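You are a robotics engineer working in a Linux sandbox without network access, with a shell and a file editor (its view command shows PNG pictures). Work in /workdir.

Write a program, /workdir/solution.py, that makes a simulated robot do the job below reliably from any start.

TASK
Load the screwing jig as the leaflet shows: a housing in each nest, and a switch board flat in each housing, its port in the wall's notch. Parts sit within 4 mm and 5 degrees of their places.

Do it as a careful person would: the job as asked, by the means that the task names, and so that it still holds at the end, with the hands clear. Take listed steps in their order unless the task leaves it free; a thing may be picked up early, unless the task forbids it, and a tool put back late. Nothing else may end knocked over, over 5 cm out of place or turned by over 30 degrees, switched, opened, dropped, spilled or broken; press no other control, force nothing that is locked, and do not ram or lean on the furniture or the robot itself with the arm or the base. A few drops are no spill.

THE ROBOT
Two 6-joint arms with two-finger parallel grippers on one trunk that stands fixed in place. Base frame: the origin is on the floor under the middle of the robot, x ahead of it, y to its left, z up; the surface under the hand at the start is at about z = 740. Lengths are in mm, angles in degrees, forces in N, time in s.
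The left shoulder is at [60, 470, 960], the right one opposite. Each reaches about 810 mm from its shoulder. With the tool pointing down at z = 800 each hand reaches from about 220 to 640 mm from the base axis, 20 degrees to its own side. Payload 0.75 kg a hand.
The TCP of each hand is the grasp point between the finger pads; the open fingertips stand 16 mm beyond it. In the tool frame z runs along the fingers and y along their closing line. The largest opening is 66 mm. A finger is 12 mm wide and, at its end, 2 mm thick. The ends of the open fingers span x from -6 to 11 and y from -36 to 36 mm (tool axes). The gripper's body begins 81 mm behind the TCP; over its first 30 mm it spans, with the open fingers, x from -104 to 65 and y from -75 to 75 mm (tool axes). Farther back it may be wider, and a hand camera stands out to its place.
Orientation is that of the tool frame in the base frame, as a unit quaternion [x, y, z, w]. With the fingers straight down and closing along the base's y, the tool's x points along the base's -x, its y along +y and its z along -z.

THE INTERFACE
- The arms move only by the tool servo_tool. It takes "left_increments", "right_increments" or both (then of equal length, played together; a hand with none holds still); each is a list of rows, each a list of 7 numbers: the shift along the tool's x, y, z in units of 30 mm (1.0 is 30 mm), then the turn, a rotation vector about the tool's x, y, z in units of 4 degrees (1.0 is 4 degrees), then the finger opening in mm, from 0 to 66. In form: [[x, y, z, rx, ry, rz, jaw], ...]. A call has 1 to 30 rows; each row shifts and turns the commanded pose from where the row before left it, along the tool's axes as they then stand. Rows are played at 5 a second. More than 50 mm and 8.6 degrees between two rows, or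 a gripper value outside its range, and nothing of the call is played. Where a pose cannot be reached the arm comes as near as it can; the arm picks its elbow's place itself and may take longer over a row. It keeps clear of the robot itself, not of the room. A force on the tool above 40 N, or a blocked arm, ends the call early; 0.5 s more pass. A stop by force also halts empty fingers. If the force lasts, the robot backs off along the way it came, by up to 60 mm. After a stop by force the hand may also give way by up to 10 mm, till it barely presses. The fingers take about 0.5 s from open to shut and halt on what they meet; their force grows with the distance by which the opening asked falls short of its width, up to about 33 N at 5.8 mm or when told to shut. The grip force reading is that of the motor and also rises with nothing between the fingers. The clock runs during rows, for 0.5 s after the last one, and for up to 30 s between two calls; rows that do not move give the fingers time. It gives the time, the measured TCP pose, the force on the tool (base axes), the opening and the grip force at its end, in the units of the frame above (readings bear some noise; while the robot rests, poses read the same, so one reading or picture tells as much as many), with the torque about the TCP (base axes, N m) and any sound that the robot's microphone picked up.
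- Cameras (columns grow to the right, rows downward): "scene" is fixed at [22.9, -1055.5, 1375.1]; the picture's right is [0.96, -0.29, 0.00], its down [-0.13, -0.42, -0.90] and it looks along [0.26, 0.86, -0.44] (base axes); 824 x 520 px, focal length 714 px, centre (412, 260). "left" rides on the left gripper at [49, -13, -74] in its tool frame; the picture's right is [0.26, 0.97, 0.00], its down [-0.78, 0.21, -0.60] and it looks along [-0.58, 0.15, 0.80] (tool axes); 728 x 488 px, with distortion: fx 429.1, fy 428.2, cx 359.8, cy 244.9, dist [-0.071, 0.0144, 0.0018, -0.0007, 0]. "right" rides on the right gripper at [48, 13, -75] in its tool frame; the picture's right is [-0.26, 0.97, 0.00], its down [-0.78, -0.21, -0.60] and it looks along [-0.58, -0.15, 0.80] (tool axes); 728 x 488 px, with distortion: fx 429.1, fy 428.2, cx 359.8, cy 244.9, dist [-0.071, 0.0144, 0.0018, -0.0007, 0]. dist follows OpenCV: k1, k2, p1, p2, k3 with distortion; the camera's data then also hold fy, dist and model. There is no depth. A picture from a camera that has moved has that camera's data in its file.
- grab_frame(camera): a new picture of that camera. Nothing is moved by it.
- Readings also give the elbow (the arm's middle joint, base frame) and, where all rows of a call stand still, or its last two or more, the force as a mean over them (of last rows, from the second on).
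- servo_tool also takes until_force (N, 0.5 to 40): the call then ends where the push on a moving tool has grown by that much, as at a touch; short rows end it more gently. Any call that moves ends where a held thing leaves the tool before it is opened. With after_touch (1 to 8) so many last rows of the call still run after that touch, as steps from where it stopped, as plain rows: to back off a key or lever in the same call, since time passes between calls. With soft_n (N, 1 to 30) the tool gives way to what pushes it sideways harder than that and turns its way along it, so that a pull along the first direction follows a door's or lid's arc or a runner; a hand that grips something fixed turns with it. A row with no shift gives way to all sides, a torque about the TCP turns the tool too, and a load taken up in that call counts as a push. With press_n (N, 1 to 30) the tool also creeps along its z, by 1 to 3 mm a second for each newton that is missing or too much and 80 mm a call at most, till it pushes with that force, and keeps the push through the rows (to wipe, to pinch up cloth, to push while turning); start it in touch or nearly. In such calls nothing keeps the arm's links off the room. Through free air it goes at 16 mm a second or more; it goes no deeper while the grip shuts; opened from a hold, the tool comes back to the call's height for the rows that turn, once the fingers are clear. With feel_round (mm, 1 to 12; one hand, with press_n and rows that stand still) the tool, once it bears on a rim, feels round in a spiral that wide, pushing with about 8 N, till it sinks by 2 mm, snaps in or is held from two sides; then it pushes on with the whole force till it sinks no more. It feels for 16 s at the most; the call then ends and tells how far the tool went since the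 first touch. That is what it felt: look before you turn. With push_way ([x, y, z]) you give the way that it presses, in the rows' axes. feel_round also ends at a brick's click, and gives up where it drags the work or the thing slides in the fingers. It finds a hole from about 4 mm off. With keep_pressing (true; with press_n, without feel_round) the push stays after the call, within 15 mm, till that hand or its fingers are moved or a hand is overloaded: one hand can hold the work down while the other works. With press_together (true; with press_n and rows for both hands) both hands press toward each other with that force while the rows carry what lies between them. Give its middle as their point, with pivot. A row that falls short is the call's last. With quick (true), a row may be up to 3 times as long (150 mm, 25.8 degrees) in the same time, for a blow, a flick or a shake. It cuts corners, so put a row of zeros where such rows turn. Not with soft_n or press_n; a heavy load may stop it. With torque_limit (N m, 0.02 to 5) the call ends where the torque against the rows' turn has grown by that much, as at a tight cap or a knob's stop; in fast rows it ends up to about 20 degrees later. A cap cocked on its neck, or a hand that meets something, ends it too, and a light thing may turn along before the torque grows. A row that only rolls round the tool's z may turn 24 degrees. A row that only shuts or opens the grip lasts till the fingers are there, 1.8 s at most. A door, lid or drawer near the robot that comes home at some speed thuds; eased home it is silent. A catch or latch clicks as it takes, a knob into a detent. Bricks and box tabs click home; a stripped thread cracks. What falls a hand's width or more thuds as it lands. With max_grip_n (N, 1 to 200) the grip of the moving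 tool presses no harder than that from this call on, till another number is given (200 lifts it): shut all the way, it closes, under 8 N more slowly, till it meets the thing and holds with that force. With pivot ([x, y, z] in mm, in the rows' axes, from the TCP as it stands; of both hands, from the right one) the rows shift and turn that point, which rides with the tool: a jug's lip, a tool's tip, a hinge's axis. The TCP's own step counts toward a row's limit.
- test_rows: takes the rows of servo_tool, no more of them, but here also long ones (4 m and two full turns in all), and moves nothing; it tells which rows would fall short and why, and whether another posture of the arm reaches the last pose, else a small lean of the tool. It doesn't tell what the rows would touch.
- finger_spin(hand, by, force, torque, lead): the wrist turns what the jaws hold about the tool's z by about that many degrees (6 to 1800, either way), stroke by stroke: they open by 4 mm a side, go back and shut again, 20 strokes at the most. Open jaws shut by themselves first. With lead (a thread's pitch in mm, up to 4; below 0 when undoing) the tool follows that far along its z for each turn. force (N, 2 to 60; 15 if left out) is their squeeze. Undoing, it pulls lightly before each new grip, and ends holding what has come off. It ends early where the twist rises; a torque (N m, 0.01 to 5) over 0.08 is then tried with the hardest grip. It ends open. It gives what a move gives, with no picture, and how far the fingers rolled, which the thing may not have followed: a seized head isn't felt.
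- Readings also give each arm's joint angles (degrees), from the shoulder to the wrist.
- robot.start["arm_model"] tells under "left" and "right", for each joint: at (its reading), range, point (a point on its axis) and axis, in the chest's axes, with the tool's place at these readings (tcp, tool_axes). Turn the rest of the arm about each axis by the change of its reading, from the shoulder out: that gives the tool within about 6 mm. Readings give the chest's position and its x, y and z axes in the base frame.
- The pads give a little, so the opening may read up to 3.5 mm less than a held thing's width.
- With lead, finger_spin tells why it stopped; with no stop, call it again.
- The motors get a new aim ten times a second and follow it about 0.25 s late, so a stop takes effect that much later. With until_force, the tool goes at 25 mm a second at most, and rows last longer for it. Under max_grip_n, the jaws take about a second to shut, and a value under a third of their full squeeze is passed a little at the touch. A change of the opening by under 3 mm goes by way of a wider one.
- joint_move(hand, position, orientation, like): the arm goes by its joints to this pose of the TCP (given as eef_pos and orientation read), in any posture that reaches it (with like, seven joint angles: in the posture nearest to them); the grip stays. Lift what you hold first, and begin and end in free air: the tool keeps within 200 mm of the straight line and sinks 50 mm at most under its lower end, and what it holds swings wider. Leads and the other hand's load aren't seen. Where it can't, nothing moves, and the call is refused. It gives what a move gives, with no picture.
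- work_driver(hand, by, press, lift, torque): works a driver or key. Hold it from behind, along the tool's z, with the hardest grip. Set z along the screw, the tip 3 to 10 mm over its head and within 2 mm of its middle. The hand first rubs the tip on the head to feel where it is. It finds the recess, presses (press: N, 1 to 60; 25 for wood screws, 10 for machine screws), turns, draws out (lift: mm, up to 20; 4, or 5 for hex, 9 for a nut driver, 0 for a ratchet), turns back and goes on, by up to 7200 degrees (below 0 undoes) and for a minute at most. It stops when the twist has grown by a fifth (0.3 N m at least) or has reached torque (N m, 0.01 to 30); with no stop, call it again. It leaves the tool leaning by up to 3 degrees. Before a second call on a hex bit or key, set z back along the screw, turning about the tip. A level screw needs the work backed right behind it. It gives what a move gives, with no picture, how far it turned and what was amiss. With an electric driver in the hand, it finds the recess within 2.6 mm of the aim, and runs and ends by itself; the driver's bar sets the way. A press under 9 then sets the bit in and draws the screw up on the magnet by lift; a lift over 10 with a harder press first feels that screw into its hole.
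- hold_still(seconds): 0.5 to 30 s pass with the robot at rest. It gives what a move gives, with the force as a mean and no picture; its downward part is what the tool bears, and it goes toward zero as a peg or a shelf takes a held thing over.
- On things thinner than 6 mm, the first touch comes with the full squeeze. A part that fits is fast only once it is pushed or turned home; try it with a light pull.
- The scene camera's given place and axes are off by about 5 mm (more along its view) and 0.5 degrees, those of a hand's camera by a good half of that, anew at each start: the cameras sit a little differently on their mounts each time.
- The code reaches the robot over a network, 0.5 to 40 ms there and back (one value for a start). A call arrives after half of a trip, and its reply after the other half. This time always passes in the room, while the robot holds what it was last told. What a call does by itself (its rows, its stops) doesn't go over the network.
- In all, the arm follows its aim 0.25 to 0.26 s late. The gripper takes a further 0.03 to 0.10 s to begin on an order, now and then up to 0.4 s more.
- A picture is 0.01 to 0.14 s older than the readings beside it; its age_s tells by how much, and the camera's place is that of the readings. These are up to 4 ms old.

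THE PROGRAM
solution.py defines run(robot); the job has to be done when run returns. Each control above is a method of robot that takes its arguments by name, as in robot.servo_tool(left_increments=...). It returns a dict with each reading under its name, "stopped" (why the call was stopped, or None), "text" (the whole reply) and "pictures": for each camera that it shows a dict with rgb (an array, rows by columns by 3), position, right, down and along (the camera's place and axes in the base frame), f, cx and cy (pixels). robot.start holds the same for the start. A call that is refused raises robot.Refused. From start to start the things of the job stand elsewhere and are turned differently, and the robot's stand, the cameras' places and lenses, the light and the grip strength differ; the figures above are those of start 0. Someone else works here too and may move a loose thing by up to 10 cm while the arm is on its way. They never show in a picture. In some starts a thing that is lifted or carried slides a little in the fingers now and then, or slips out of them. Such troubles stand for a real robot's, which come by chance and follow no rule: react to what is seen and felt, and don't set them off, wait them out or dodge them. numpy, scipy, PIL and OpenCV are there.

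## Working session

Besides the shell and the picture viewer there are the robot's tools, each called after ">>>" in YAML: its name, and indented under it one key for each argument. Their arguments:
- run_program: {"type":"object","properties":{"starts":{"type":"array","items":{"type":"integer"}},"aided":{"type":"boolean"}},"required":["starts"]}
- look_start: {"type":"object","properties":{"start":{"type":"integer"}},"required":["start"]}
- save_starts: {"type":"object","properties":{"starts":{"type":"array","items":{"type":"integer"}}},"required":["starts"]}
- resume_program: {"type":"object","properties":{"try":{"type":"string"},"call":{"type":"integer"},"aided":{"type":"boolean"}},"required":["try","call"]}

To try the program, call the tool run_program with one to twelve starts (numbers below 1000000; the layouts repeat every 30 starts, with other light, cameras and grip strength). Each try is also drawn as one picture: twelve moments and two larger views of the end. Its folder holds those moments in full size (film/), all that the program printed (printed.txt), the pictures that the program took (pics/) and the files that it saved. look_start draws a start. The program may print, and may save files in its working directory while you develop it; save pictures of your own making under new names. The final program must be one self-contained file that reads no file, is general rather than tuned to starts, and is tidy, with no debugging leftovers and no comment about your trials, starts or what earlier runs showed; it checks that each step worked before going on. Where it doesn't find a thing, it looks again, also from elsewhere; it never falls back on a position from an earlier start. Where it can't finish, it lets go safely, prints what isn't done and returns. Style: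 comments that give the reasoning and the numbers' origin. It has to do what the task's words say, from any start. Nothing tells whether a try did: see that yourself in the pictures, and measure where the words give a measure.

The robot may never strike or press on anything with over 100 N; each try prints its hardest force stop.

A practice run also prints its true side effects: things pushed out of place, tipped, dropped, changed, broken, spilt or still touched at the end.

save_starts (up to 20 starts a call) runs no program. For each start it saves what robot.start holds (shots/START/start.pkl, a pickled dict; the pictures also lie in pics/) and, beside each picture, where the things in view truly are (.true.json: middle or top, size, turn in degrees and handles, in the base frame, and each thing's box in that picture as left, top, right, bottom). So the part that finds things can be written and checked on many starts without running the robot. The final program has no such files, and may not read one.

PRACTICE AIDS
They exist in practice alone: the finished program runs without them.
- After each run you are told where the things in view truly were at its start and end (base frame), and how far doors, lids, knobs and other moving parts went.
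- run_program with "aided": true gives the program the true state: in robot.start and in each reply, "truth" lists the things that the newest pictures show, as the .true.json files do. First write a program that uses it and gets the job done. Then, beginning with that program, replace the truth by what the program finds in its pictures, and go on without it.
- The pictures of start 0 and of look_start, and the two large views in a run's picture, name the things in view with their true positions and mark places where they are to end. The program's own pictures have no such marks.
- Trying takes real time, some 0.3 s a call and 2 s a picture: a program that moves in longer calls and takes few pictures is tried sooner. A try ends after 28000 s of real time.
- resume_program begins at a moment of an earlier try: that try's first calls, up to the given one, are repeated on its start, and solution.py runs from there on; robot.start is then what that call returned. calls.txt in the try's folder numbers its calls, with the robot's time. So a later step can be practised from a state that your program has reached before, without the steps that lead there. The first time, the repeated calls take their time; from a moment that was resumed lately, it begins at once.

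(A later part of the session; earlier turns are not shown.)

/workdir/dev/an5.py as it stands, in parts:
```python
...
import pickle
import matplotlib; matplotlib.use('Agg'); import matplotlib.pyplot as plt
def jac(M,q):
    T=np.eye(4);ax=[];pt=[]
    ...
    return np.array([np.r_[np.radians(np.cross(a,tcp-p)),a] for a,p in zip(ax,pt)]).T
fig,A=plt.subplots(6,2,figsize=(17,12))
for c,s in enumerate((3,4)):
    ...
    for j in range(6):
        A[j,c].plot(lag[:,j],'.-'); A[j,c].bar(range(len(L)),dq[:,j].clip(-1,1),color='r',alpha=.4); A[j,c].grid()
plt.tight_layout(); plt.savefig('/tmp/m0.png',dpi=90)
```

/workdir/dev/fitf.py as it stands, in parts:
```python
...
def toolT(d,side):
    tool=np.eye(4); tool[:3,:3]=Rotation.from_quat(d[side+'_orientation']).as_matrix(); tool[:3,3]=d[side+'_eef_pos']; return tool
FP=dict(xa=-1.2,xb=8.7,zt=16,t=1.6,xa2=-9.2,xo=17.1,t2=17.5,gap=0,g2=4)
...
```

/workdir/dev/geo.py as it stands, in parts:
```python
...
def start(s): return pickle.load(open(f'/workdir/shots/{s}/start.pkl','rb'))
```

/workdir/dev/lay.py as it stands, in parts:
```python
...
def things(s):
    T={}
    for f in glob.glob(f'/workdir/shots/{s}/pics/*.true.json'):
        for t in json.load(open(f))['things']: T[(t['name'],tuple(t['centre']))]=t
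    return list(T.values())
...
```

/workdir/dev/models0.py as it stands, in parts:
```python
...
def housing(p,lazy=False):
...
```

View /tmp/m0.png

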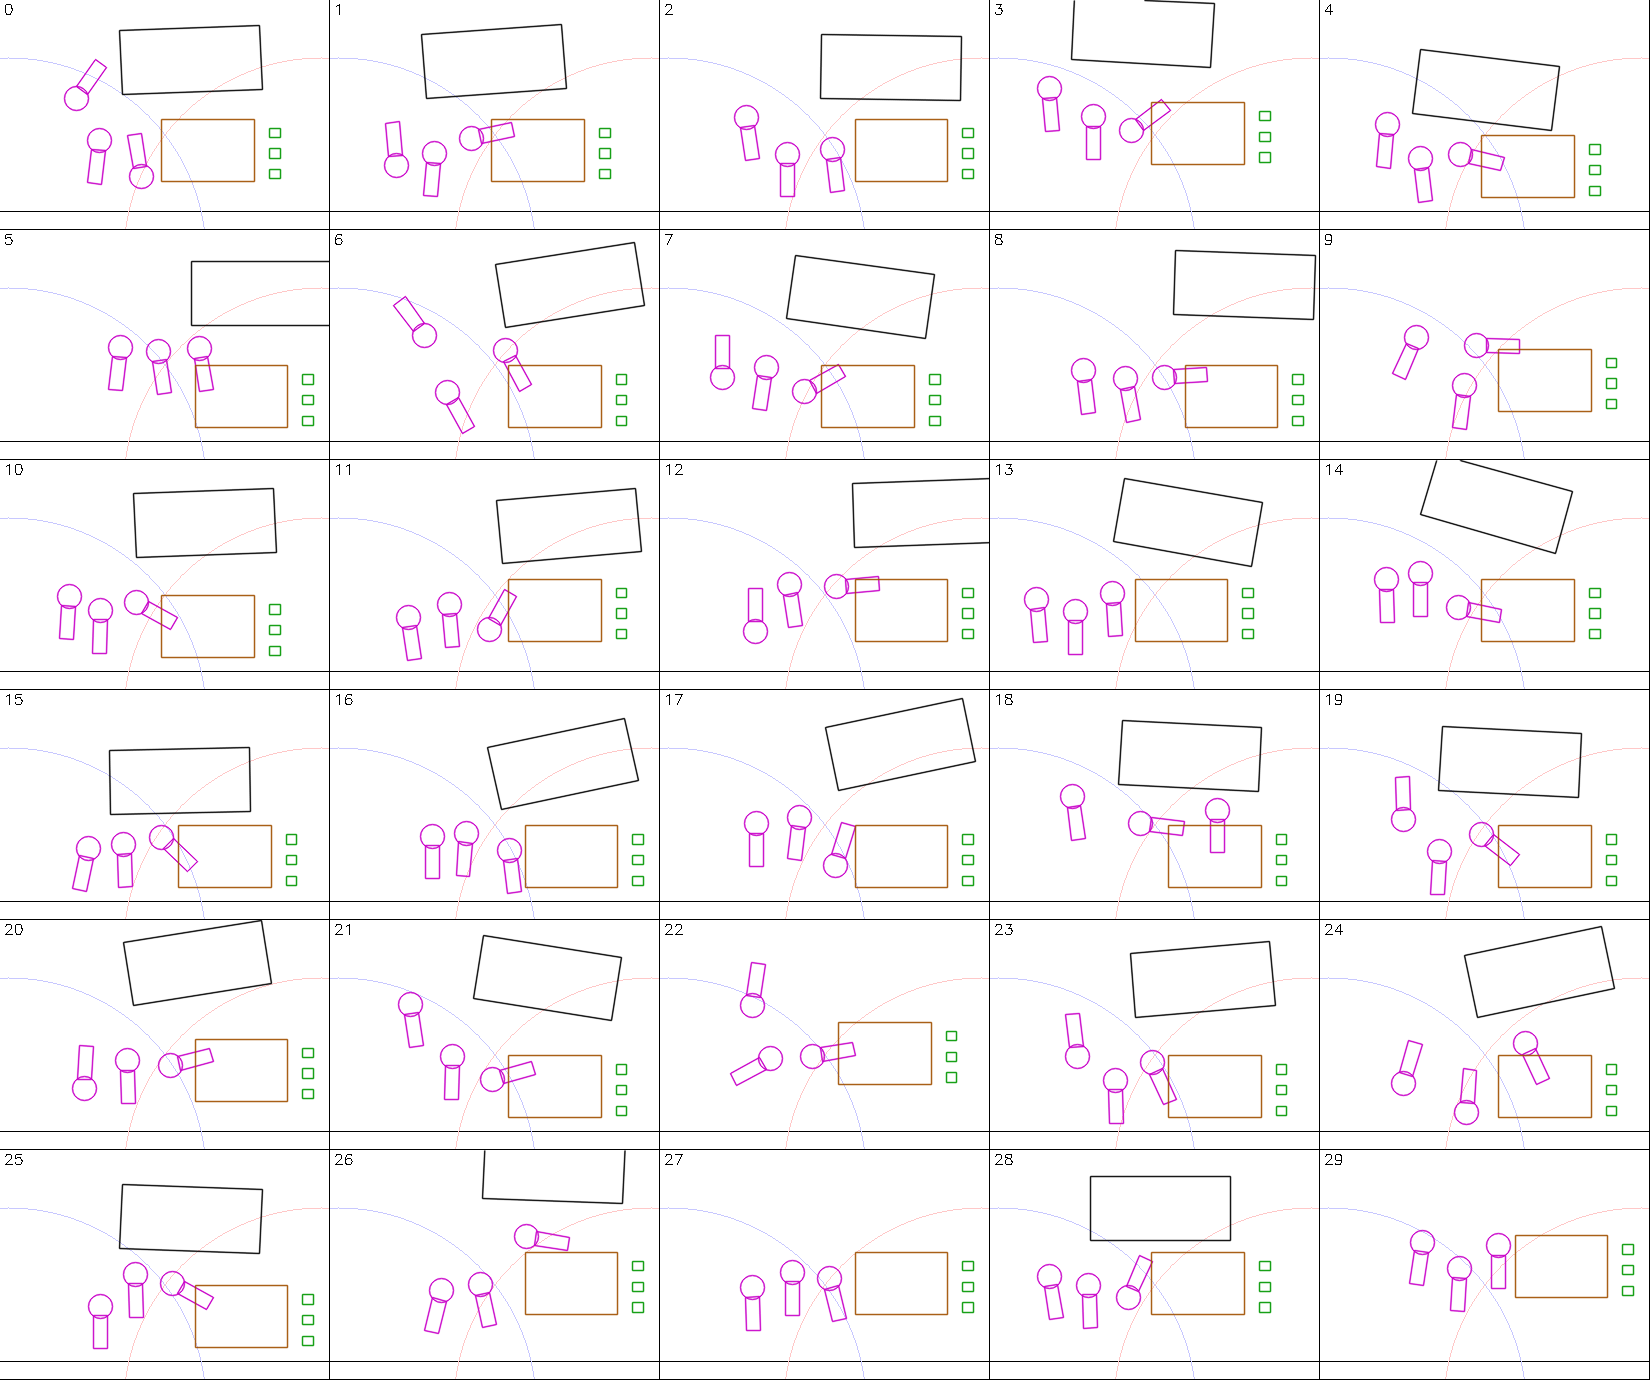

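```bash
cd /workdir/dev; python3 - <<'E'
s=open('an5.py').read()
s=s.replace("import matplotlib; matplotlib.use('Agg'); import matplotlib.pyplot as plt\n","").replace("fig,A=plt.subplots(6,2,figsize=(17,12))","im=np.full((6*150,1440,3),255,np.uint8)")
s=s[:s.index("        A[j,c].plot")]+'''        X=lambda i:c*720+15+5*i; Y=lambda v:int(j*150+75-v*50)
        for v in (-1,-.5,0,.5,1): cv2.line(im,(X(0),Y(v)),(X(138),Y(v)),(200,200,200) if v else (0,0,0))
        for i in range(len(L)):
            cv2.line(im,(X(i),Y(0)),(X(i),Y(np.clip(dq[i,j],-1,1))),(150,150,255),2)
            if i: cv2.line(im,(X(i-1),Y(lag[i-1,j])),(X(i),Y(lag[i,j])),(200,0,0),1,cv2.LINE_AA)
            cv2.circle(im,(X(i),Y(lag[i,j])),2,(200,0,0),-1)
        for a,b in((1,69),(70,138)):
            l,d=lag[a:b,j],dq[a:b,j]; print(s,j,a,'up %.2f sd %.2f  down %.2f sd %.2f half %.2f'%(l[d>.1].mean(),l[d>.1].std(),l[d<-.1].mean(),l[d<-.1].std(),(l[d>.1].mean()-l[d<-.1].mean())/2))
cv2.imwrite('/tmp/m0.png',im)
'''
open('an5.py','w').write(s)
E
python3 an5.py
```

```text
3 0 1 up 0.30 sd 0.07  down -0.18 sd 0.09 half 0.24
3 0 70 up 0.30 sd 0.19  down -0.24 sd 0.10 half 0.27
3 1 1 up 0.35 sd 0.30  down -0.94 sd 0.18 half 0.64
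3 1 70 up 0.31 sd 0.12  down -0.62 sd 0.14 half 0.46
3 2 1 up 0.31 sd 0.24  down -0.32 sd 0.31 half 0.31
3 2 70 up 0.37 sd 0.15  down -0.36 sd 0.13 half 0.37
3 3 1 up -0.27 sd 0.20  down -0.51 sd 0.16 half 0.12
3 3 70 up -1.11 sd 0.20  down -1.23 sd 0.28 half 0.06
3 4 1 up 0.08 sd 0.29  down -0.10 sd 0.18 half 0.09
3 4 70 up 0.10 sd 0.18  down -0.01 sd 0.15 half 0.05
3 5 1 up 0.52 sd 0.19  down 0.00 sd 0.30 half 0.26
3 5 70 up 1.00 sd 0.34  down 0.46 sd 0.33 half 0.27
4 0 1 up 0.30 sd 0.06  down -0.24 sd 0.06 half 0.27
4 0 70 up 0.23 sd 0.15  down -0.24 sd 0.11 half 0.23
4 1 1 up 0.35 sd 0.20  down -0.93 sd 0.11 half 0.64
4 1 70 up 0.43 sd 0.12  down -0.55 sd 0.13 half 0.49
4 2 1 up 0.36 sd 0.33  down -0.30 sd 0.31 half 0.33
4 2 70 up 0.34 sd 0.15  down -0.48 sd 0.22 half 0.41
4 3 1 up -0.27 sd 0.15  down -0.48 sd 0.14 half 0.10
4 3 70 up -0.99 sd 0.21  down -1.05 sd 0.16 half 0.03
4 4 1 up -0.09 sd 0.23  down -0.25 sd 0.22 half 0.08
4 4 70 up -0.07 sd 0.24  down -0.13 sd 0.16 half 0.03
4 5 1 up 0.32 sd 0.20  down 0.01 sd 0.29 half 0.15
4 5 70 up 0.66 sd 0.33  down 0.50 sd 0.26 half 0.08
```

View /tmp/m0.png

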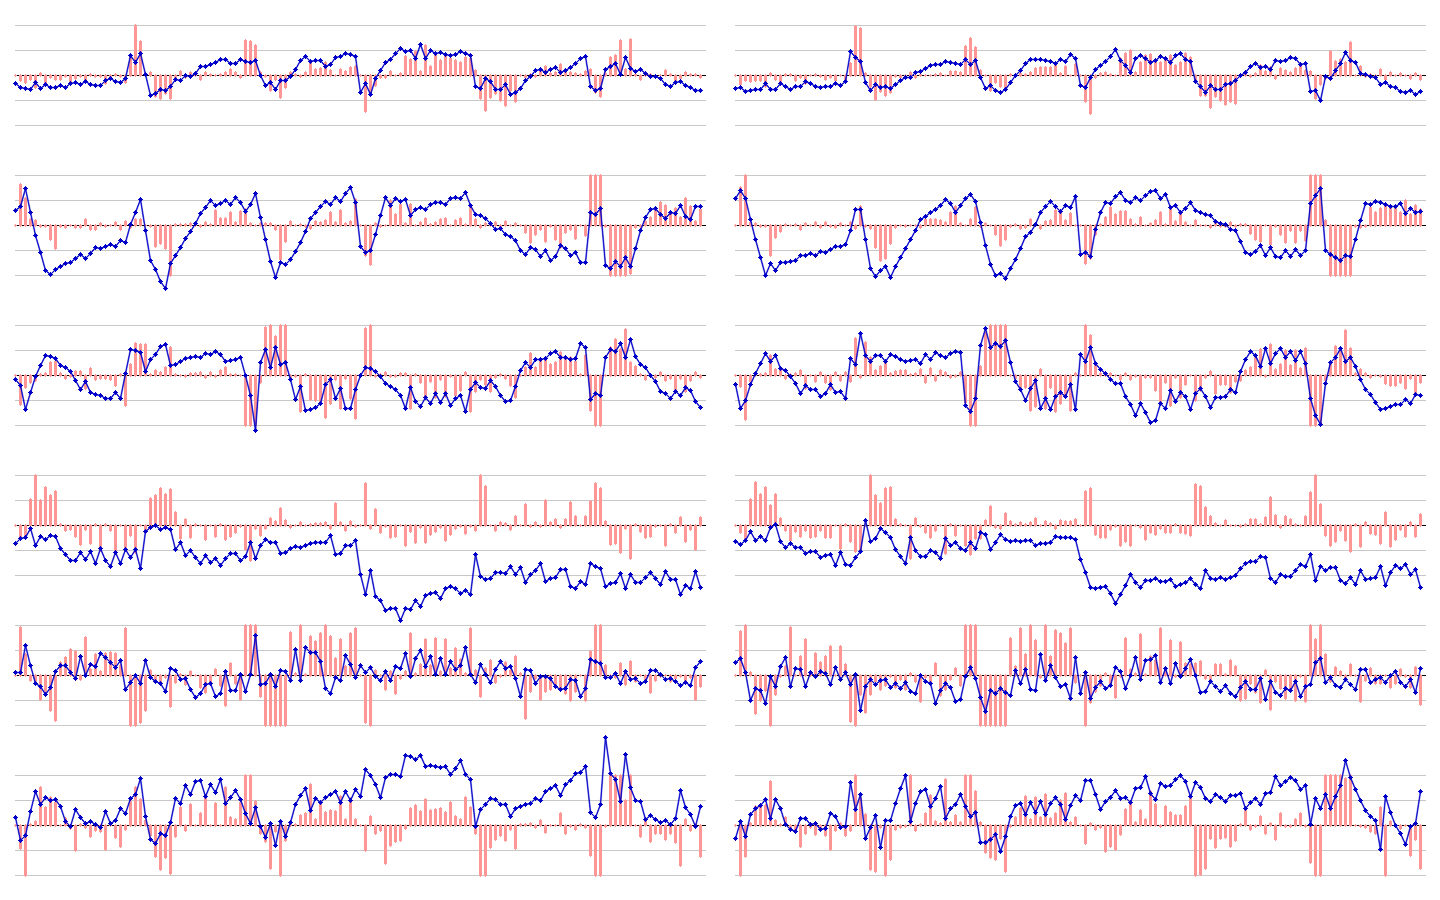

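```bash
cd /workdir
python3 - <<'E'
import pickle,numpy as np
for s in range(0,30,3):
    d=pickle.load(open(f'shots/{s}/start.pkl','rb')); print(d['chest position'],d['arm_model']['right']['point'][1],d['left_eef_pos'],d['right_eef_pos'])
E
cat > src/a_vision.py <<'E'
"""Load the screwing jig: a fan housing into each nest, then a switch board into each housing.

The arm's readings are several millimetres and degrees off, and a board has half a millimetre of room. So every
approach is measured by the hand's own camera: edge models of the parts are fitted to its pictures, and the
readings only serve to make the short moves that those measurements ask for.

Units are mm, degrees, N and s. Poses are 4 x 4 matrices, in the base frame unless said otherwise.
"""
import itertools

import cv2
import numpy as np
from numpy.linalg import inv, norm
from scipy.spatial import ConvexHull
from scipy.spatial.transform import Rotation

TABLE = 740.0  # height of the work surface, from the robot's description


# ---------------------------------------------------------------------------------------------------- geometry

def pose(x=0.0, y=0.0, z=0.0, yaw=0.0, pitch=0.0, roll=0.0):
    T = np.eye(4)
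    T[:3, :3] = Rotation.from_euler("ZYX", [yaw, pitch, roll], degrees=True).as_matrix()
    T[:3, 3] = x, y, z
    return T


def twist(v):
    """The pose for a shift and a rotation vector, given as six numbers."""
    T = np.eye(4)
    T[:3, :3] = Rotation.from_rotvec(v[3:], degrees=True).as_matrix()
    T[:3, 3] = v[:3]
    return T


def untwist(T):
    return np.r_[T[:3, 3], Rotation.from_matrix(T[:3, :3]).as_rotvec(degrees=True)]


def apply(T, points):
    return np.asarray(points, float) @ T[:3, :3].T + T[:3, 3]


def wrap(angle):
    return (angle + 180) % 360 - 180


def heading(T):
    """The turn about the vertical, taken from the y axis, which stays level when a tool is pitched."""
    return np.degrees(np.arctan2(-T[0, 1], T[1, 1]))


def tilt(T):
    return np.degrees(np.arccos(np.clip(T[2, 2], -1, 1)))


def apart(A, B):
    """The distance between two poses, seen from above."""
    return norm(A[:2, 3] - B[:2, 3])


def box(x0, x1, y0, y1, z0, z1):
    return np.array(list(itertools.product((x0, x1), (y0, y1), (z0, z1))), float)


def ring(x, y, z, radius, count, arc=None):
    a = np.radians(np.linspace(*arc, count) if arc else np.arange(count) * 360 / count)
    return np.c_[x + radius * np.cos(a), y + radius * np.sin(a), np.full(count, float(z))]


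# ------------------------------------------------------------------------------------------------- edge models

class Model:
    """A part as convex solids, whose silhouettes show in a picture, and as lines drawn on it.

    Each has a tone: weights for red, green and blue under which it is brighter than what lies around it. Only
    differences across an edge are used, so the colour and strength of the light hardly matter.
    """

    def __init__(self, spacing, grain):
        self.spacing = spacing  # between the points sampled along its edges
        self.grain = grain      # the cell size when it is searched for
        self.solids, self.edges, self.outlines = [], [], {}

    def solid(self, corners, tone, shows=True):
        hull = ConvexHull(corners)
        for i, triangle in enumerate(hull.simplices if shows else ()):
            for corner, j in enumerate(hull.neighbors[i]):
                n1, n2 = hull.equations[i, :3], hull.equations[j, :3]
                if j > i and n1 @ n2 < 0.9999:
                    a, b = corners[np.delete(triangle, corner)]
                    self.edges.append((a, b, n1, n2, corners.mean(0), tone, 0.0, len(self.solids)))
        self.solids.append((corners, np.unique(hull.equations.round(5), axis=0), tone))

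    def line(self, points, tone, width=0.0, closed=True, facing=(0, 0, 1)):
        """A step in tone, brighter to the left of its course; or, with a width, a bright ridge."""
        points, facing = np.asarray(points, float), np.asarray(facing, float)
        for a, b in zip(points, np.roll(points, -1, 0) if closed else points[1:]):
            self.edges.append((a, b, facing, facing, a + np.cross(facing, b - a), tone, width, -1))

    def finish(self):
        a, b, *traits = (np.array(column) for column in zip(*self.edges))
        length = norm(b - a, axis=1)
        count = np.maximum(1, np.round(length / self.spacing)).astype(int)
        edge = np.repeat(np.arange(len(a)), count)
        share = np.concatenate([(np.arange(n) + 0.5) / n for n in count])[:, None]
        self.points = a[edge] + share * (b - a)[edge]
        self.along = ((b - a) / length[:, None])[edge]
        self.n1, self.n2, inner, self.tone, self.width, self.owner = (trait[edge] for trait in traits)
        inward = inner - self.points
        inward -= self.along * (inward * self.along).sum(1)[:, None]
        self.inward = inward / norm(inward, axis=1)[:, None]
        return self

    def crossings(self, eye, points):
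        """For each solid, the share of the way from the eye to each point at which the sight line enters it."""
        for _, planes, tone in self.solids:
            height = planes[:, :3] @ eye + planes[:, 3] - 0.1
            rate = (points - eye) @ planes[:, :3].T
            share = -height / np.where(np.abs(rate) < 1e-9, 1e-9, rate)
            enter = np.where(rate < 0, share, 0).max(1)
            leave = np.where(rate >= 0, share, np.inf).min(1)
            yield np.where(enter < leave, enter, np.inf), tone

    def visible(self, eye):
        """The points that show as an edge: not hidden, and not standing before a solid of their own tone."""
        sight = eye - self.points
        far = norm(sight, axis=1)
        c1, c2 = (self.n1 * sight).sum(1) / far, (self.n2 * sight).sum(1) / far
        index = np.flatnonzero(np.where(self.owner < 0, c1 > 0.2, c1 * c2 < 0))
        owner, keep = self.owner[index], np.ones(len(index), bool)
        for k, (enter, tone) in enumerate(self.crossings(eye, self.points[index])):
            hidden = enter < 1 - 0.8 / far[index]
            merged = np.isfinite(enter) & (owner >= 0) & (self.tone[index] == tone).all(1)
            keep &= ~(hidden | merged) | (owner == k)
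        return index[keep]

    def outline(self, eye):
        """About a hundred visible step edges, each with the level direction that leads to its brighter side.

        Directions of view are rounded to 12 degrees, so that the result can be kept for later searches.
        """
        key = tuple(np.round(np.degrees([np.arctan2(eye[1], eye[0]), np.arctan2(eye[2], norm(eye[:2]))]) / 12))
        if key not in self.outlines:
            sight = pose(yaw=12 * key[0], pitch=-12 * key[1])[:3, 0]
            index = self.visible(sight * 100 * self.grain)
            index = index[self.width[index] == 0]
            index = index[np.linspace(0, len(index) - 1, min(len(index), 110)).astype(int)]
            along, inward = ((v[index] - np.outer(v[index, 2], sight / sight[2]))[:, :2]
                             for v in (self.along, self.inward))
            across = np.c_[-along[:, 1], along[:, 0]] / (norm(along, axis=1)[:, None] + 1e-9)
            self.outlines[key] = index, across * np.sign((across * inward).sum(1))[:, None]
        return self.outlines[key]


LILAC, CREAM, BROWN = (0, -0.7, 1), (0, 0.5, 0.5), (1, -1, 0)
LIGHT, DARK, BLACK = (0.33, 0.34, 0.33), (-0.33, -0.34, -0.33), (0, -1, 0)
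GREEN, METAL, BEIGE, AMBER, CHIP = (-0.7, 1, -0.3), (1, 0, 0), (1, 0, -0.3), (1, 0, -1), (0.5, -0.7, 0.2)

# The parts' measures below were taken photogrammetrically, from close hand-camera pictures all round each part.


def housing_model():
    """Origin in the middle of the drum's foot; the open handle runs along -x, with the notch in its -y wall."""
    m = Model(spacing=2.0, grain=4.0)
    half, top, end = 20.67, 38.0, -125.3
    m.solid(np.r_[ring(0, 0, top, 34.06, 48), ring(0, 0, 5.1, 32.8, 48), ring(0, 0, 0, 30.1, 48)], LILAC)
    m.solid(np.r_[ring(0, 0, 45.54, 34.06, 25, (-90, 90)), ring(0, 0, 36, 34.0, 25, (-90, 90))], LILAC)
    m.solid(np.r_[box(end, -25, -half, half, 30, 31.5), box(end, -25, -16.1, 16.1, 26.4, 30)], LILAC)
    m.solid(box(end, -28, half - 1.4, half, 31, top), LILAC)
    for x0, x1, z in ((end, -52.52, top), (-53.5, -42, 34.08), (-42.92, -28, top)):  # the wall with the notch
        m.solid(box(x0, x1, -half, 1.4 - half, 31, z), LILAC)
    m.solid(box(end, end + 1.4, -half, half, 31, top), LILAC)
    m.solid(box(-127.97, end + 1, -11.4, 11.4, 34, 37.56), LILAC)
    m.solid(box(-37.64, -31.42, 22.15, 26.45, 33.26, 39.48), CREAM)  # the two plugs
    m.solid(box(-38.57, -30.36, -26.55, -22.22, 33.24, 39.33), CREAM)
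    m.solid(np.r_[ring(0, 0, 51.76, 14.3, 24), ring(0, 0, top, 14.3, 24)], LIGHT, shows=False)  # the rotor's hub
    m.line(ring(0, 0, 51.76, 14.3, 32), LIGHT)
    m.line(ring(0, 0, top, 33.28, 12, (150, 210)), LIGHT, width=1.2, closed=False)
    for x in (-38.45, -68.47):  # the ribs before and behind the board's bay
        m.line([(x, -14, 35.92), (x, 13.5, 35.92)], LIGHT, width=1.2, closed=False)
    for x, y in ((-43.73, 1.44), (-63.14, -5.38)):  # the screw bosses
        m.line(ring(x, y, 32.93, 2.68, 10), LIGHT)
        m.line(ring(x, y, 32.93, 0.79, 8), DARK)
    return m.finish()


NESTS = [pose(46.0, y, 0) for y in (-90, 0, 90)]  # a housing's pose on the jig, from right to left
PLATE = 10.0                                      # the jig's thickness


def jig_model():
    """Origin in the middle of the plate's top; a nest is four posts round the drum and a saddle for the handle."""
    m = Model(spacing=3.0, grain=5.0)
    m.solid(box(-92.68, 92.68, -138.61, 138.61, -9.6, 0), BROWN)
    post = [(r, s, z) for s in (-10, 10)
            for r, z in ((33.88, 0), (39.75, 0), (39.75, 13), (36.86, 13), (33.88, 9.17))]
    ear = np.array([(x, y, z) for x in (-107.62, -93.87)
                    for y, z in ((21.3, 21.3), (27.41, 21.3), (27.41, 33.47), (24.47, 33.47), (21.3, 29.36))])
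    for nest in NESTS:
        for yaw in (45, 135, 225, 315):
            m.solid(apply(nest @ pose(yaw=yaw), post), CREAM)
        for part in (box(-107.62, -93.87, -27.41, 27.41, 0, 22.27), ear, ear * (1, -1, 1)):
            m.solid(apply(nest, part), CREAM)
    for x, y in itertools.product((-87.06, 87.06), (-133.05, 133.05)):  # the screws
        m.line(ring(x, y, 0.3, 3.22, 8), CREAM)
    return m.finish()


def board_model():
    """Origin in the middle of the board's top; the port is at its -y edge, as it is to lie in the housing."""
    m = Model(spacing=1.0, grain=1.2)
    m.solid(box(-13.75, 13.75, -15.7, 15.7, -0.55, 0), GREEN)
    m.solid(box(-10.63, -1.16, 9.32, 15.0, 0, 5.03), BEIGE)  # the wide socket
    m.solid(box(-13.04, -5.53, -15.65, -10.01, 0, 5.03), BEIGE)  # the narrow one
    m.solid(np.r_[box(1.92, 10.02, -18.49, -10.37, 2.11, 2.36), box(4.03, 7.91, -18.49, -10.37, 0, 4.47)], METAL)
    m.solid(box(-1.29, 7.15, -6.52, -3.51, 0, 2.06), AMBER)
    for chip in ((3.71, 8.97, 6.86, 13.56, 0, 1.22), (2.62, 6.06, -0.91, 2.7, 0, 1.87),
                 (-12.13, -8.34, 0.99, 6.74, 0, 1.11)):
        m.solid(box(*chip), CHIP)
    for x, y in ((9.76, 2.9), (-9.78, -3.99)):  # the gilded screw holes
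        m.line(ring(x, y, 0.02, 2.4, 14), METAL)
        m.line(ring(x, y, 0.02, 1.13, 8), DARK)
    return m.finish()


def finger_section(z, opening, side):
    """The corners of a finger at height z of the tool frame. It tapers evenly to its tip at z = 16."""
    back = (16 - z) / 40
    return np.array([(x, side * (opening / 2 + y), z) for x in (-1.3 - 13.8 * back, 8.7 + 8.1 * back)
                     for y in (3.7 * back, 1.8 + 17.0 * back)])


def finger_model(opening):
    m = Model(spacing=1.5, grain=1.0)
    for side in (-1, 1):
        m.solid(np.r_[finger_section(16, opening, side), finger_section(-14, opening, side)], BLACK)
    return m.finish()


HOUSING, JIG, BOARD = housing_model(), jig_model(), board_model()


# ------------------------------------------------------------------------------------------------------ seeing

def sample(image, uv):
    uv = np.clip(uv, -50, 2000).astype(np.float32)
    return cv2.remap(image, uv[..., 0], uv[..., 1], cv2.INTER_LINEAR, borderValue=(np.nan,) * 3)


class Fit:
    """A model's pose in a picture, with the number of its edge points in view and the share that agree."""

    def __init__(self, T, count=0, share=0.0, spread=None):
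        self.pose, self.count, self.share, self.spread = T, count, share, spread


class Shot:
    """A picture together with the pose of its camera."""

    def __init__(self, picture, camera):
        self.image = cv2.GaussianBlur(picture["rgb"].astype(np.float32), (0, 0), 0.7)
        self.focal = np.array([picture["f"], picture.get("fy", picture["f"])])
        self.centre = np.array([picture["cx"], picture["cy"]])
        self.lens = picture.get("dist", np.zeros(5))
        self.camera = camera

    def project(self, points):
        local = (points - self.camera[:3, 3]) @ self.camera[:3, :3]
        depth = np.maximum(local[..., 2], 5.0)
        x, y = local[..., 0] / depth, local[..., 1] / depth
        k1, k2, p1, p2, k3 = self.lens
        r2 = np.minimum(x * x + y * y, 2.0)
        k = 1 + r2 * (k1 + r2 * (k2 + r2 * k3))
        u = x * k + 2 * p1 * x * y + p2 * (r2 + 2 * x * x)
        v = y * k + 2 * p2 * x * y + p1 * (r2 + 2 * y * y)
        return np.stack([u, v], -1) * self.focal + self.centre

    def shows(self, points):
        return np.isfinite(sample(self.image, self.project(np.asarray(points, float))[None])[0, :, 0])

    def hide(self, points):
        """Blank out the convex thing with these corners, so that its edges aren't taken for a part's."""
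        mask = np.zeros(self.image.shape[:2], np.uint8)
        cv2.fillConvexPoly(mask, cv2.convexHull(self.project(points).astype(np.int32)), 1)
        self.image[cv2.dilate(mask, np.ones((7, 7))) > 0] = np.nan

    def edges(self, model, T, reach, others):
        """Look for each visible edge point of the model, up to reach pixels to either side of where T puts it."""
        eye = self.camera[:3, 3]
        index = model.visible(apply(inv(T), eye))
        for other, where in others:
            for enter, _ in other.crossings(apply(inv(where), eye), apply(inv(where) @ T, model.points[index])):
                if len(enter) == len(index):
                    pass
        return index
E
```

```text
[-0.0, 0.0, 960.0] [60.0, -470.0, 0.0] [369.5, 337.4, 1075.4] [282.3, -56.7, 1061.5]
[-0.0, -0.0, 960.0] [60.0, -470.0, 0.0] [417.4, 278.6, 1031.6] [285.3, -36.2, 1054.4]
[-0.1, 0.1, 960.1] [60.0, -470.0, 0.0] [266.2, 114.9, 1077.4] [327.8, -130.4, 1020.8]
[0.0, -0.0, 960.2] [60.0, -470.0, 0.0] [306.2, 177.6, 1076.2] [262.7, -120.6, 1078.8]
[0.1, 0.0, 960.0] [60.0, -470.0, 0.0] [307.4, 176.8, 1084.5] [326.9, -132.9, 1053.4]
[-0.1, 0.1, 960.3] [60.0, -470.0, 0.0] [356.8, 217.5, 1049.9] [342.4, -83.4, 1032.3]
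[0.2, 0.1, 960.0] [60.0, -470.0, 0.0] [335.2, 112.7, 1038.1] [310.5, -169.2, 1068.5]
[-0.1, -0.2, 960.0] [60.0, -470.0, 0.0] [312.9, 166.6, 1066.9] [336.2, -107.0, 1045.3]
[-0.0, 0.2, 959.9] [60.0, -470.0, 0.0] [321.2, 147.9, 1011.6] [328.4, -128.4, 1029.3]
[-0.2, -0.3, 959.8] [60.0, -470.0, 0.0] [361.3, 209.8, 1009.0] [268.2, -107.6, 1070.6]
```

```bash
cd /workdir; python3 - <<'E'
s=open('src/a_vision.py').read()
s=s[:s.index("    def edges(self")]+'''    def edges(self, model, T, reach, others):
        """Seek the model's visible edges, up to reach pixels to either side of where T puts them.

        Gives their points on the model and in the picture, and the direction, distance and strength of each find.
        """
        eye = self.camera[:3, 3]
        index = model.visible(apply(inv(T), eye))
        points = apply(T, model.points[index])
        clear = self.shows(points)
        for other, where in others:
            for enter, _ in other.crossings(apply(inv(where), eye), apply(inv(where), points)):
                clear &= enter > 0.995
        index, points = index[clear], points[clear]
        if len(index) < 12:
            return None
        uv = self.project(points)
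        along, inward = (10 * (self.project(points + 0.1 * v[index] @ T[:3, :3].T) - uv)
                         for v in (model.along, model.inward))
        normal = np.c_[-along[:, 1], along[:, 0]] / norm(along, axis=1)[:, None]
        scale = (inward * normal).sum(1)
        normal *= np.sign(scale)[:, None]

        steps = np.arange(-reach - 0.5, reach + 0.6, 0.5)
        width = model.width[index]
        gap = np.where(width > 0, np.clip(0.5 * width * np.abs(scale) + 1, 1.5, 6), 1.0)
        inner, middle, outer = (
            (sample(self.image, uv[:, None] + (steps + side * gap[:, None])[..., None] * normal[:, None])
             * model.tone[index][:, None]).sum(2) for side in (1, 0, -1))
        ridge = middle - (inner + outer) / 2 - np.abs(inner - outer) / 4
        contrast = np.nan_to_num(np.where(width[:, None] > 0, ridge, inner - outer))
        core = contrast[:, 1:-1]
        peak = (core >= contrast[:, :-2]) & (core > contrast[:, 2:]) & (core > 4)  # 4 is above the grain
        merit = peak * np.sqrt(np.abs(core)) * np.exp(-(steps[1:-1] / reach) ** 2)
        best = merit.argmax(1) + 1
        low, top, high = (contrast[np.arange(len(index)), best + k] for k in (-1, 0, 1))
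        offset = steps[best] + 0.25 * np.clip((high - low) / np.maximum(2 * top - low - high, 1e-3), -1, 1)
        return model.points[index], uv, normal, offset, np.clip(top / 20, 0, 1) * (merit.max(1) > 0)

    def track(self, model, start, doubt=(15, 15, 15, 5, 5, 8), others=()):
        """Fit the model from a guess that may be off by doubt (shifts and turns in the model's own axes).

        The search narrows from the model's grain to two pixels; finds that disagree with the rest lose weight.
        Others are models, each with its pose, that may stand in the way.
        """
        far = norm(start[:3, 3] - self.camera[:3, 3])
        first = np.clip(2 * model.grain * self.focal[0] / far, 4, 20)
        prior = np.diag(4 / np.square(doubt, dtype=float))
        T = start
        for reach in np.round(np.r_[first, np.geomspace(first, 2, 5), 2]):
            found = self.edges(model, T, reach, others)
            if found is None:
                return Fit(start)
            points, uv, normal, offset, strength = found
            J = np.stack([100 * ((self.project(apply(T @ twist(0.01 * e), points)) - uv) * normal).sum(1)
                          for e in np.eye(6)], 1)
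            gone, step = untwist(inv(start) @ T), np.zeros(6)
            for scale in np.geomspace(reach, max(0.5, reach / 6), 6):
                weighted = J.T * strength / (1 + ((offset - J @ step) / scale) ** 2) ** 2
                step = np.linalg.solve(weighted @ J + prior, weighted @ offset - prior @ gone)
            T = T @ twist(step)
        agree = (np.abs(offset - J @ step) < 1) & (strength > 0.3)
        return Fit(T, len(points), agree.mean(), np.sqrt(np.diag(inv(weighted @ J + prior))))

    def scan(self, model, centre, radius, yaws, count):
        """The most likely poses of a part that stands level, at the height of centre and within radius of it.

        The picture is redrawn as seen from above, once for each height on the part. Then a pose's score is
        a sum of shifted copies of these layers: the contrast across each edge point, capped so that a few strong
        edges don't outweigh many fitting ones.
        """
        cell, eye = model.grain, self.camera[:3, 3]
        plain = np.where(np.isnan(self.image), np.nanmedian(self.image[::8, ::8], axis=(0, 1)), self.image)
        soft = cv2.GaussianBlur(plain, (0, 0), 0.4 * cell * self.focal[0] / norm(centre - eye))
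        n, margin = int(radius / cell), int(norm(model.points[:, :2], axis=1).max() / cell) + 3
        ticks = np.arange(-n - margin, n + margin + 1) * cell
        grid = centre + np.stack(np.meshgrid(ticks, ticks, [0], indexing="ij"), -1)[:, :, 0]
        kinds, kind = np.unique(np.c_[np.round(model.points[:, 2] / cell), model.tone], axis=0, return_inverse=True)
        views = {level: sample(soft, self.project(grid + (0, 0, level * cell))) for level in set(kinds[:, 0])}
        layers = np.array([views[level] @ tone for level, *tone in kinds], np.float32)
        shifted = np.lib.stride_tricks.sliding_window_view(layers, (2 * n + 1,) * 2, axis=(1, 2))
        scores = []
        for yaw in yaws:
            turn = pose(yaw=yaw)[:3, :3]
            index, across = model.outline((eye - centre) @ turn)
            inner, outer = (np.round((model.points[index, :2] / cell + side * across) @ turn[:2, :2].T).astype(int)
                            + margin for side in (1.1, -1.1))
            contrast = shifted[(kind[index], *inner.T)] - shifted[(kind[index], *outer.T)]
            scores.append(np.nansum(np.clip(contrast, -12, 18), axis=0) / len(index))
        best, turn = np.max(scores, 0), np.argmax(scores, 0)
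        i, j = np.indices(best.shape)
        for _ in range(count):
            a, b = np.unravel_index(best.argmax(), best.shape)
            if best[a, b] < 2.5:
                return
            self.last = best[a, b]
            yield pose(*(centre + ((a - n) * cell, (b - n) * cell, 0)), yaws[turn[a, b]])
            best[np.hypot(i - a, j - b) < 6] = 0
'''
open('src/a_vision.py','w').write(s)
E
cat > dev/lib.py <<'E'
import sys,glob,pickle,json,time
sys.path.insert(0,'/workdir/dev')
exec(''.join(open(f).read() for f in sorted(glob.glob('/workdir/src/*.py'))))
np.set_printoptions(suppress=True,linewidth=200,precision=2)
def toolT(d,side):
    T=np.eye(4); T[:3,:3]=Rotation.from_quat(d[side+'_orientation']).as_matrix(); T[:3,3]=d[side+'_eef_pos']; return T
def camT(p):
    T=np.eye(4); T[:3,:3]=Rotation.from_matrix(np.c_[p['right'],p['down'],p['along']]).as_matrix(); T[:3,3]=p['position']; return T
def paint(sh,items,sc=1,crop=None):
    im=np.nan_to_num(sh.image,nan=0)[...,::-1].clip(0,255).astype(np.uint8); P=[]
    for m,T,*o in items:
        f=sh.edges(m,T,2,o[0] if o else ())
        if f is not None: P+=[(p,(255,0,0) if w<.3 else (0,255,255) if abs(d)<1 else (0,0,255)) for p,d,w in zip(f[1],f[3],f[4])]
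    lo=np.zeros(2,int)
    if crop and P:
        uv=np.array([p for p,c in P]); lo=np.maximum(uv.min(0)-10,0).astype(int); hi=(uv.max(0)+10).astype(int); im=im[lo[1]:hi[1],lo[0]:hi[0]]; sc=crop/max(im.shape)
    im=cv2.resize(np.ascontiguousarray(im),None,fx=sc,fy=sc,interpolation=cv2.INTER_CUBIC)
    for p,c in P:
        q=((p-lo+.5)*sc-.5)*8; cv2.circle(im,(int(q[0]),int(q[1])),8,c,-1,cv2.LINE_AA,3)
    return np.ascontiguousarray(im[::-1,::-1])
def sheet(T,nc,out='/tmp/m0.png'):
    H=max(t.shape[0] for t in T);W=max(t.shape[1] for t in T)
    O=np.zeros((H*((len(T)+nc-1)//nc),W*nc,3),np.uint8)
    for i,t in enumerate(T): O[i//nc*H:i//nc*H+t.shape[0],i%nc*W:i%nc*W+t.shape[1]]=t
    cv2.imwrite(out,O)
E
cat > dev/t1.py <<'E'
from lib import *
from lay import things
O=[]
for s in map(int,sys.argv[1:]):
  d=pickle.load(open(f'../shots/{s}/start.pkl','rb'))
  H=[pose(*t['centre'][:2],740,t['yaw']+90)@pose(48.5) for t in things(s) if t['name']=='open fan housing']
  for side in ('left','right'):
    p=d['pictures'][side]; tool=toolT(d,side); sh=Shot(p,camT(p)); F=finger_model(66)
    t=time.time(); T=tool
    for k in range(2): F.grain=3/(1+k); fit=sh.track(F,T,(3,3,3,.3,.3,.3)); T=fit.pose
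    sh.camera=tool@inv(T)@sh.camera
    print(s,side,'fingers',fit.count,round(fit.share,2),untwist(inv(tool)@T))
    for sd in (-1,1): sh.hide(apply(tool,np.vstack([finger_section(z,66,sd) for z in range(16,-65,-8)])))
    it=[]
    for m,z,yaws in ((HOUSING,740,np.arange(0,360,6)),(JIG,750,np.arange(-12,13,3))):
      for x,y in itertools.product((350,550),(-200,0,200,400)):
        c=np.array([x,y,z],float)
        if not sh.shows(c+box(-60,60,-60,60,0,0)).any(): continue
        for T in sh.scan(m,c,110,yaws,3):
            f=sh.track(m,T)
            e=min(H,key=lambda h:apart(h,f.pose))
            if f.share>.4: print('  ','H' if m is HOUSING else 'J','scan %.1f n %d share %.2f'%(sh.last,f.count,f.share),untwist(f.pose),'err',untwist(inv(e)@f.pose) if m is HOUSING else '')
            if f.share>.55: it.append((m,f.pose))
    print('   time',round(time.time()-t,1)); O.append(paint(sh,it))
sheet(O[:6],2)
E
cd dev; python3 t1.py 0 1 2
```

```text
0 left fingers 154 0.65 [ 0.58 -1.18  5.27 -0.03 -0.08  0.18]
   H scan 5.4 n 79 share 0.97 [387.4  192.48 746.19  -2.35   0.39 -41.87] err [-14.29  -5.98   6.19  -2.35   0.26 -35.87]
   H scan 10.9 n 227 share 0.79 [508.11 263.92 742.87   2.02   3.05 145.84] err [16.24 13.69  2.87  2.64 -0.76  0.87]
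   time 2.5
0 right fingers 154 0.65 [ 1.55  1.02 -0.46 -0.12 -0.03  0.13]
   H scan 7.8 n 240 share 0.43 [391.03 194.01 728.44  -0.95   3.95  -3.64] err [-10.84  -4.08 -11.56  -1.16   3.9    2.36]
   H scan 5.2 n 197 share 0.49 [425.51  87.15 733.98  -0.16   1.25   8.4 ] err [  34.63 -106.74   -6.02   -0.23    1.24   14.4 ]
   J scan 14.2 n 770 share 0.97 [ 358.21 -123.48  753.49   -0.05    2.65   -0.24] err 
   J scan 9.6 n 736 share 0.61 [ 358.15 -213.88  752.55   -0.11    2.4    -0.26] err 
   J scan 9.4 n 684 share 0.64 [358.77 -33.57 752.76  -0.07   2.51  -0.24] err 
   J scan 5.0 n 525 share 0.41 [359.18  56.43 752.92  -0.1    2.57  -0.34] err 
   time 2.6
1 left fingers 154 0.66 [ 1.85 -3.93 -3.88  0.09  0.09  0.01]
   H scan 7.0 n 147 share 0.97 [ 327.52  311.31  746.11   -0.05    2.87 -177.12] err [  0.89 -14.67   6.11  -1.86   0.05  -2.14]
   H scan 6.7 n 147 share 0.97 [ 327.51  311.46  746.11   -0.06    3.21 -177.13] err [  0.89 -14.83   6.11  -2.07   0.05  -2.16]
   H scan 5.9 n 63 share 0.43 [ 496.97  206.1   743.73   -1.4     1.22 -179.61] err [ 129.38   38.9     3.73   -1.42    1.1  -173.61]
   time 1.2
1 right fingers 154 0.62 [ 2.97 -1.06 -1.02  0.17  0.08 -0.19]
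   H scan 11.1 n 315 share 0.83 [396.46  65.62 746.45   1.39   1.04 102.17] err [-3.1  13.39  6.45  1.46 -0.37  0.18]
   J scan 9.9 n 595 share 0.88 [ 367.09 -121.88  757.31    0.01    2.18    0.74] err 
   J scan 7.8 n 605 share 0.58 [ 368.29 -211.99  757.12   -0.02    2.13    0.74] err 
   J scan 5.8 n 493 share 0.58 [365.98 -31.94 757.1   -0.12   2.17   0.71] err 
   time 2.2
2 left fingers 154 0.61 [-1.94  0.54  4.39 -0.07 -0.07  0.1 ]
   H scan 10.4 n 331 share 0.96 [359.57 102.85 754.45  -1.45  -1.22   0.53] err [ -3.11 -10.94  14.45  -1.46  -1.21  -0.47]
   H scan 9.5 n 235 share 0.82 [375.07 -28.55 754.46  -1.61  -1.     6.84] err [-2.97 -7.16 14.46 -1.67 -0.9  -0.16]
   H scan 11.2 n 331 share 0.96 [359.52 102.87 754.5   -1.44  -1.17   0.53] err [ -3.17 -10.93  14.5   -1.45  -1.16  -0.47]
   H scan 13.0 n 355 share 0.87 [469.36 222.55 751.47  -0.86  -1.76   7.62] err [ -5.46 -12.56  11.47  -0.99  -1.7   -0.38]
   time 3.9
2 right fingers 154 0.64 [-1.72 -0.91 -3.21  0.06 -0.12 -0.08]
   H scan 13.0 n 287 share 0.95 [372.73 -36.74 746.03  -1.04   0.15   5.41] err [ -6.28 -15.     6.03  -1.03   0.21  -1.59]
   H scan 10.4 n 242 share 0.95 [361.07  94.7  742.7   -0.72   0.02  -1.18] err [ -1.76 -19.12   2.7   -0.72   0.03  -2.18]
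   H scan 10.4 n 242 share 0.95 [361.07  94.7  742.7   -0.72   0.02  -1.18] err [ -1.76 -19.12   2.7   -0.72   0.03  -2.18]
   J scan 13.3 n 737 share 0.96 [ 367.64 -230.59  759.56   -1.38    0.63   -1.42] err 
   J scan 9.4 n 810 share 0.58 [ 370.1  -140.96  756.64   -1.39    0.47   -1.4 ] err 
   time 2.7
```

View /tmp/m0.png

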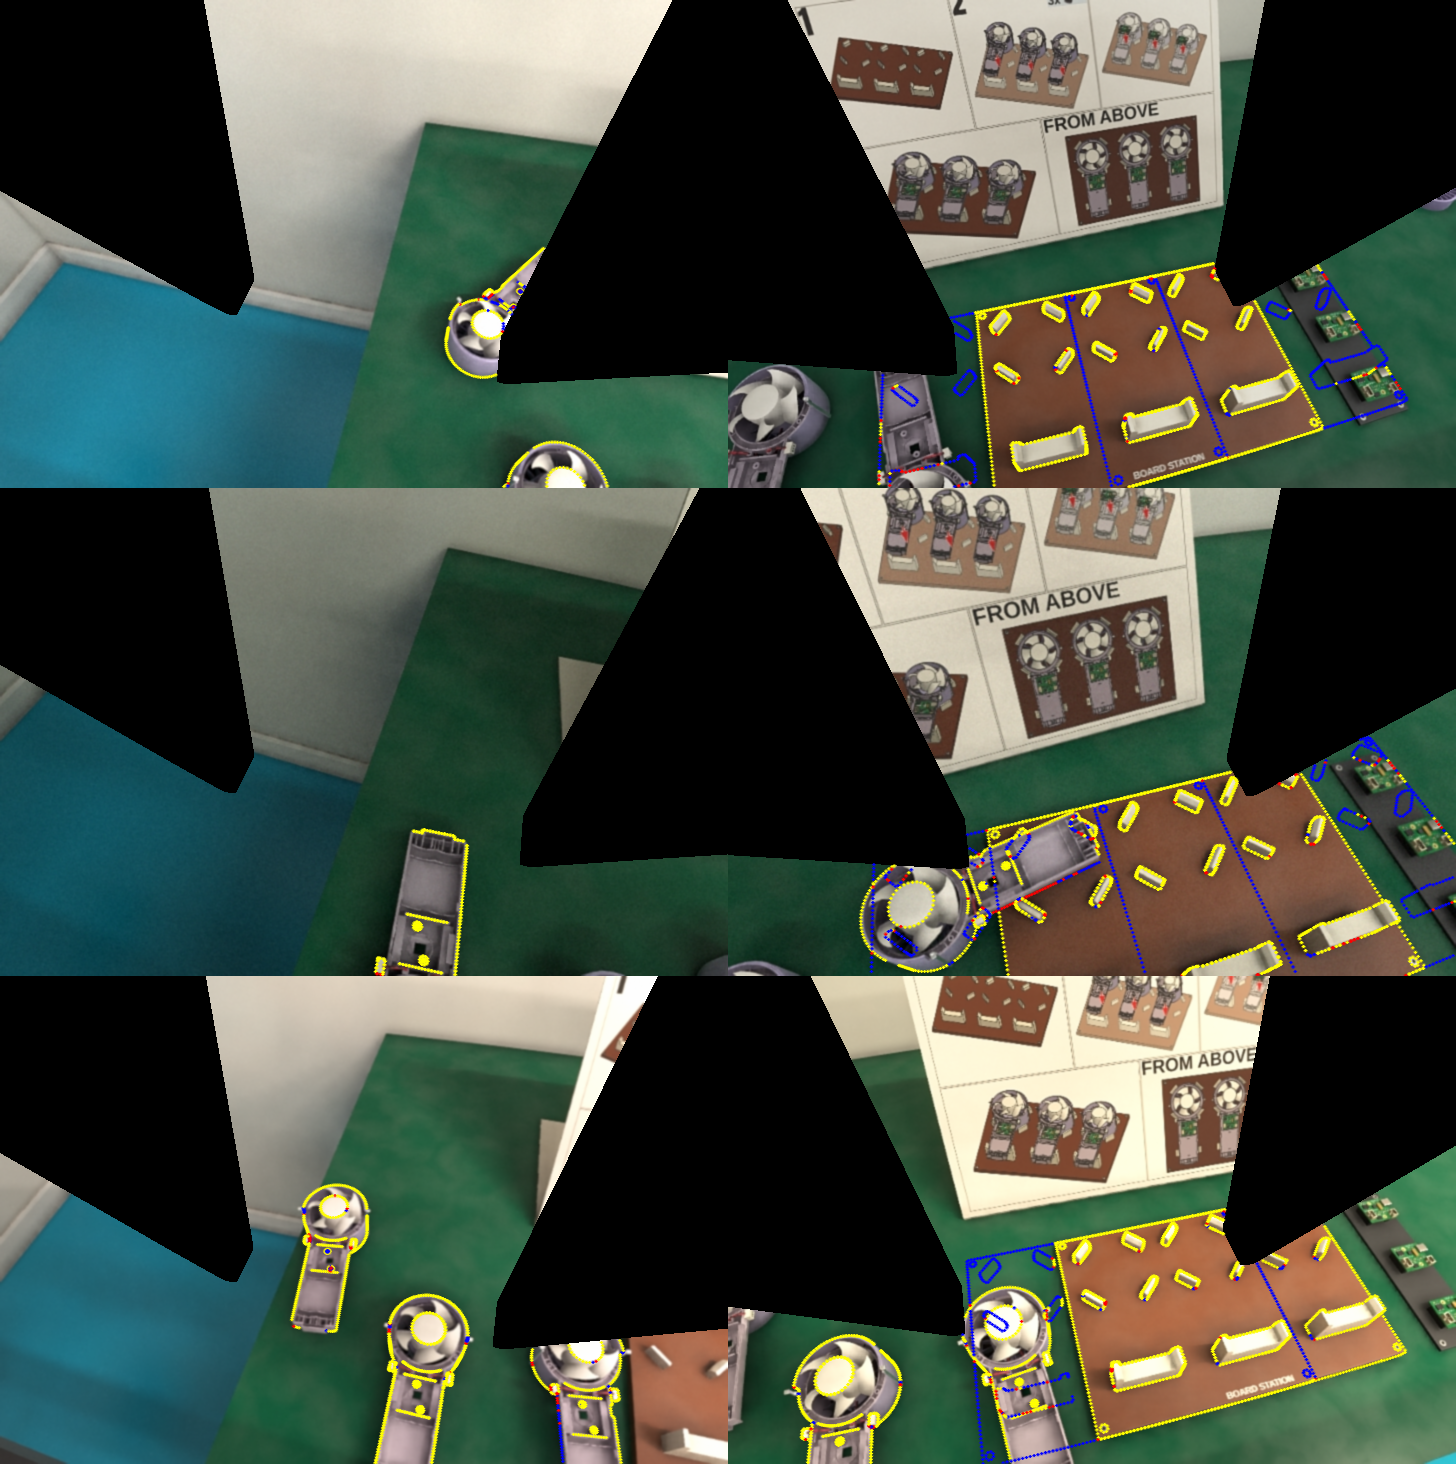

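```bash
cd /workdir/dev; cat > t2.py <<'E'
from lib import *
from lay import things
O=[]
for s in (2,4,15,28,7,0):
    d=pickle.load(open(f'../shots/{s}/start.pkl','rb'))
    L=[t for t in things(s) if t['name']=='leaflet'][0]; B=sorted(t['centre'] for t in things(s) if t['name']=='switch board')
    J=pose(B[1][0]+10,B[1][1]+200,750)
    p=d['pictures']['right']; sh=Shot(p,camT(p))
    f=max((sh.track(JIG,T) for T in sh.scan(JIG,J[:3,3],50,np.arange(-9,10,3),2)),key=lambda f:f.share); print(s,f.share,L['centre'],L['yaw'])
    sh.camera=J@inv(f.pose)@sh.camera
    T=pose(*L['centre'][:2],740,L['yaw']+90)@pose(-96.5,0,0,0,float(sys.argv[1]))
    u,v=np.meshgrid(np.arange(240,-240,-1.),np.arange(320,-20,-1.))
    im=np.nan_to_num(sample(sh.image,sh.project(apply(T,np.stack([0*u,u,v],-1)))))[...,::-1].astype(np.uint8).copy()
    cv2.rectangle(im,(30,23),(450,320),(0,0,255))
    for k in range(-200,201,50): cv2.putText(im,str(k),(240-k-10,335),0,.3,(0,255,255)); cv2.line(im,(240-k,320),(240-k,325),(0,255,255))
    for k in range(0,301,50): cv2.putText(im,str(k),(0,323-k),0,.3,(0,255,255)); cv2.line(im,(22,320-k),(30,320-k),(0,255,255))
    O.append(im)
sheet(O,3)
E
python3 t2.py 27
```

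```text
2 0.8410138248847926 [623.0, -197.0, 873.0] -91.0
4 0.8277254374158816 [555.0, -3.0, 873.0] -97.0
15 0.794066317626527 [552.0, -46.0, 873.0] -89.0
28 0.8618581907090465 [650.0, -15.0, 873.0] -90.0
7 0.7354260089686099 [625.0, -106.0, 873.0] -98.0
0 0.9196102314250914 [645.0, -78.0, 873.0] -88.0
```

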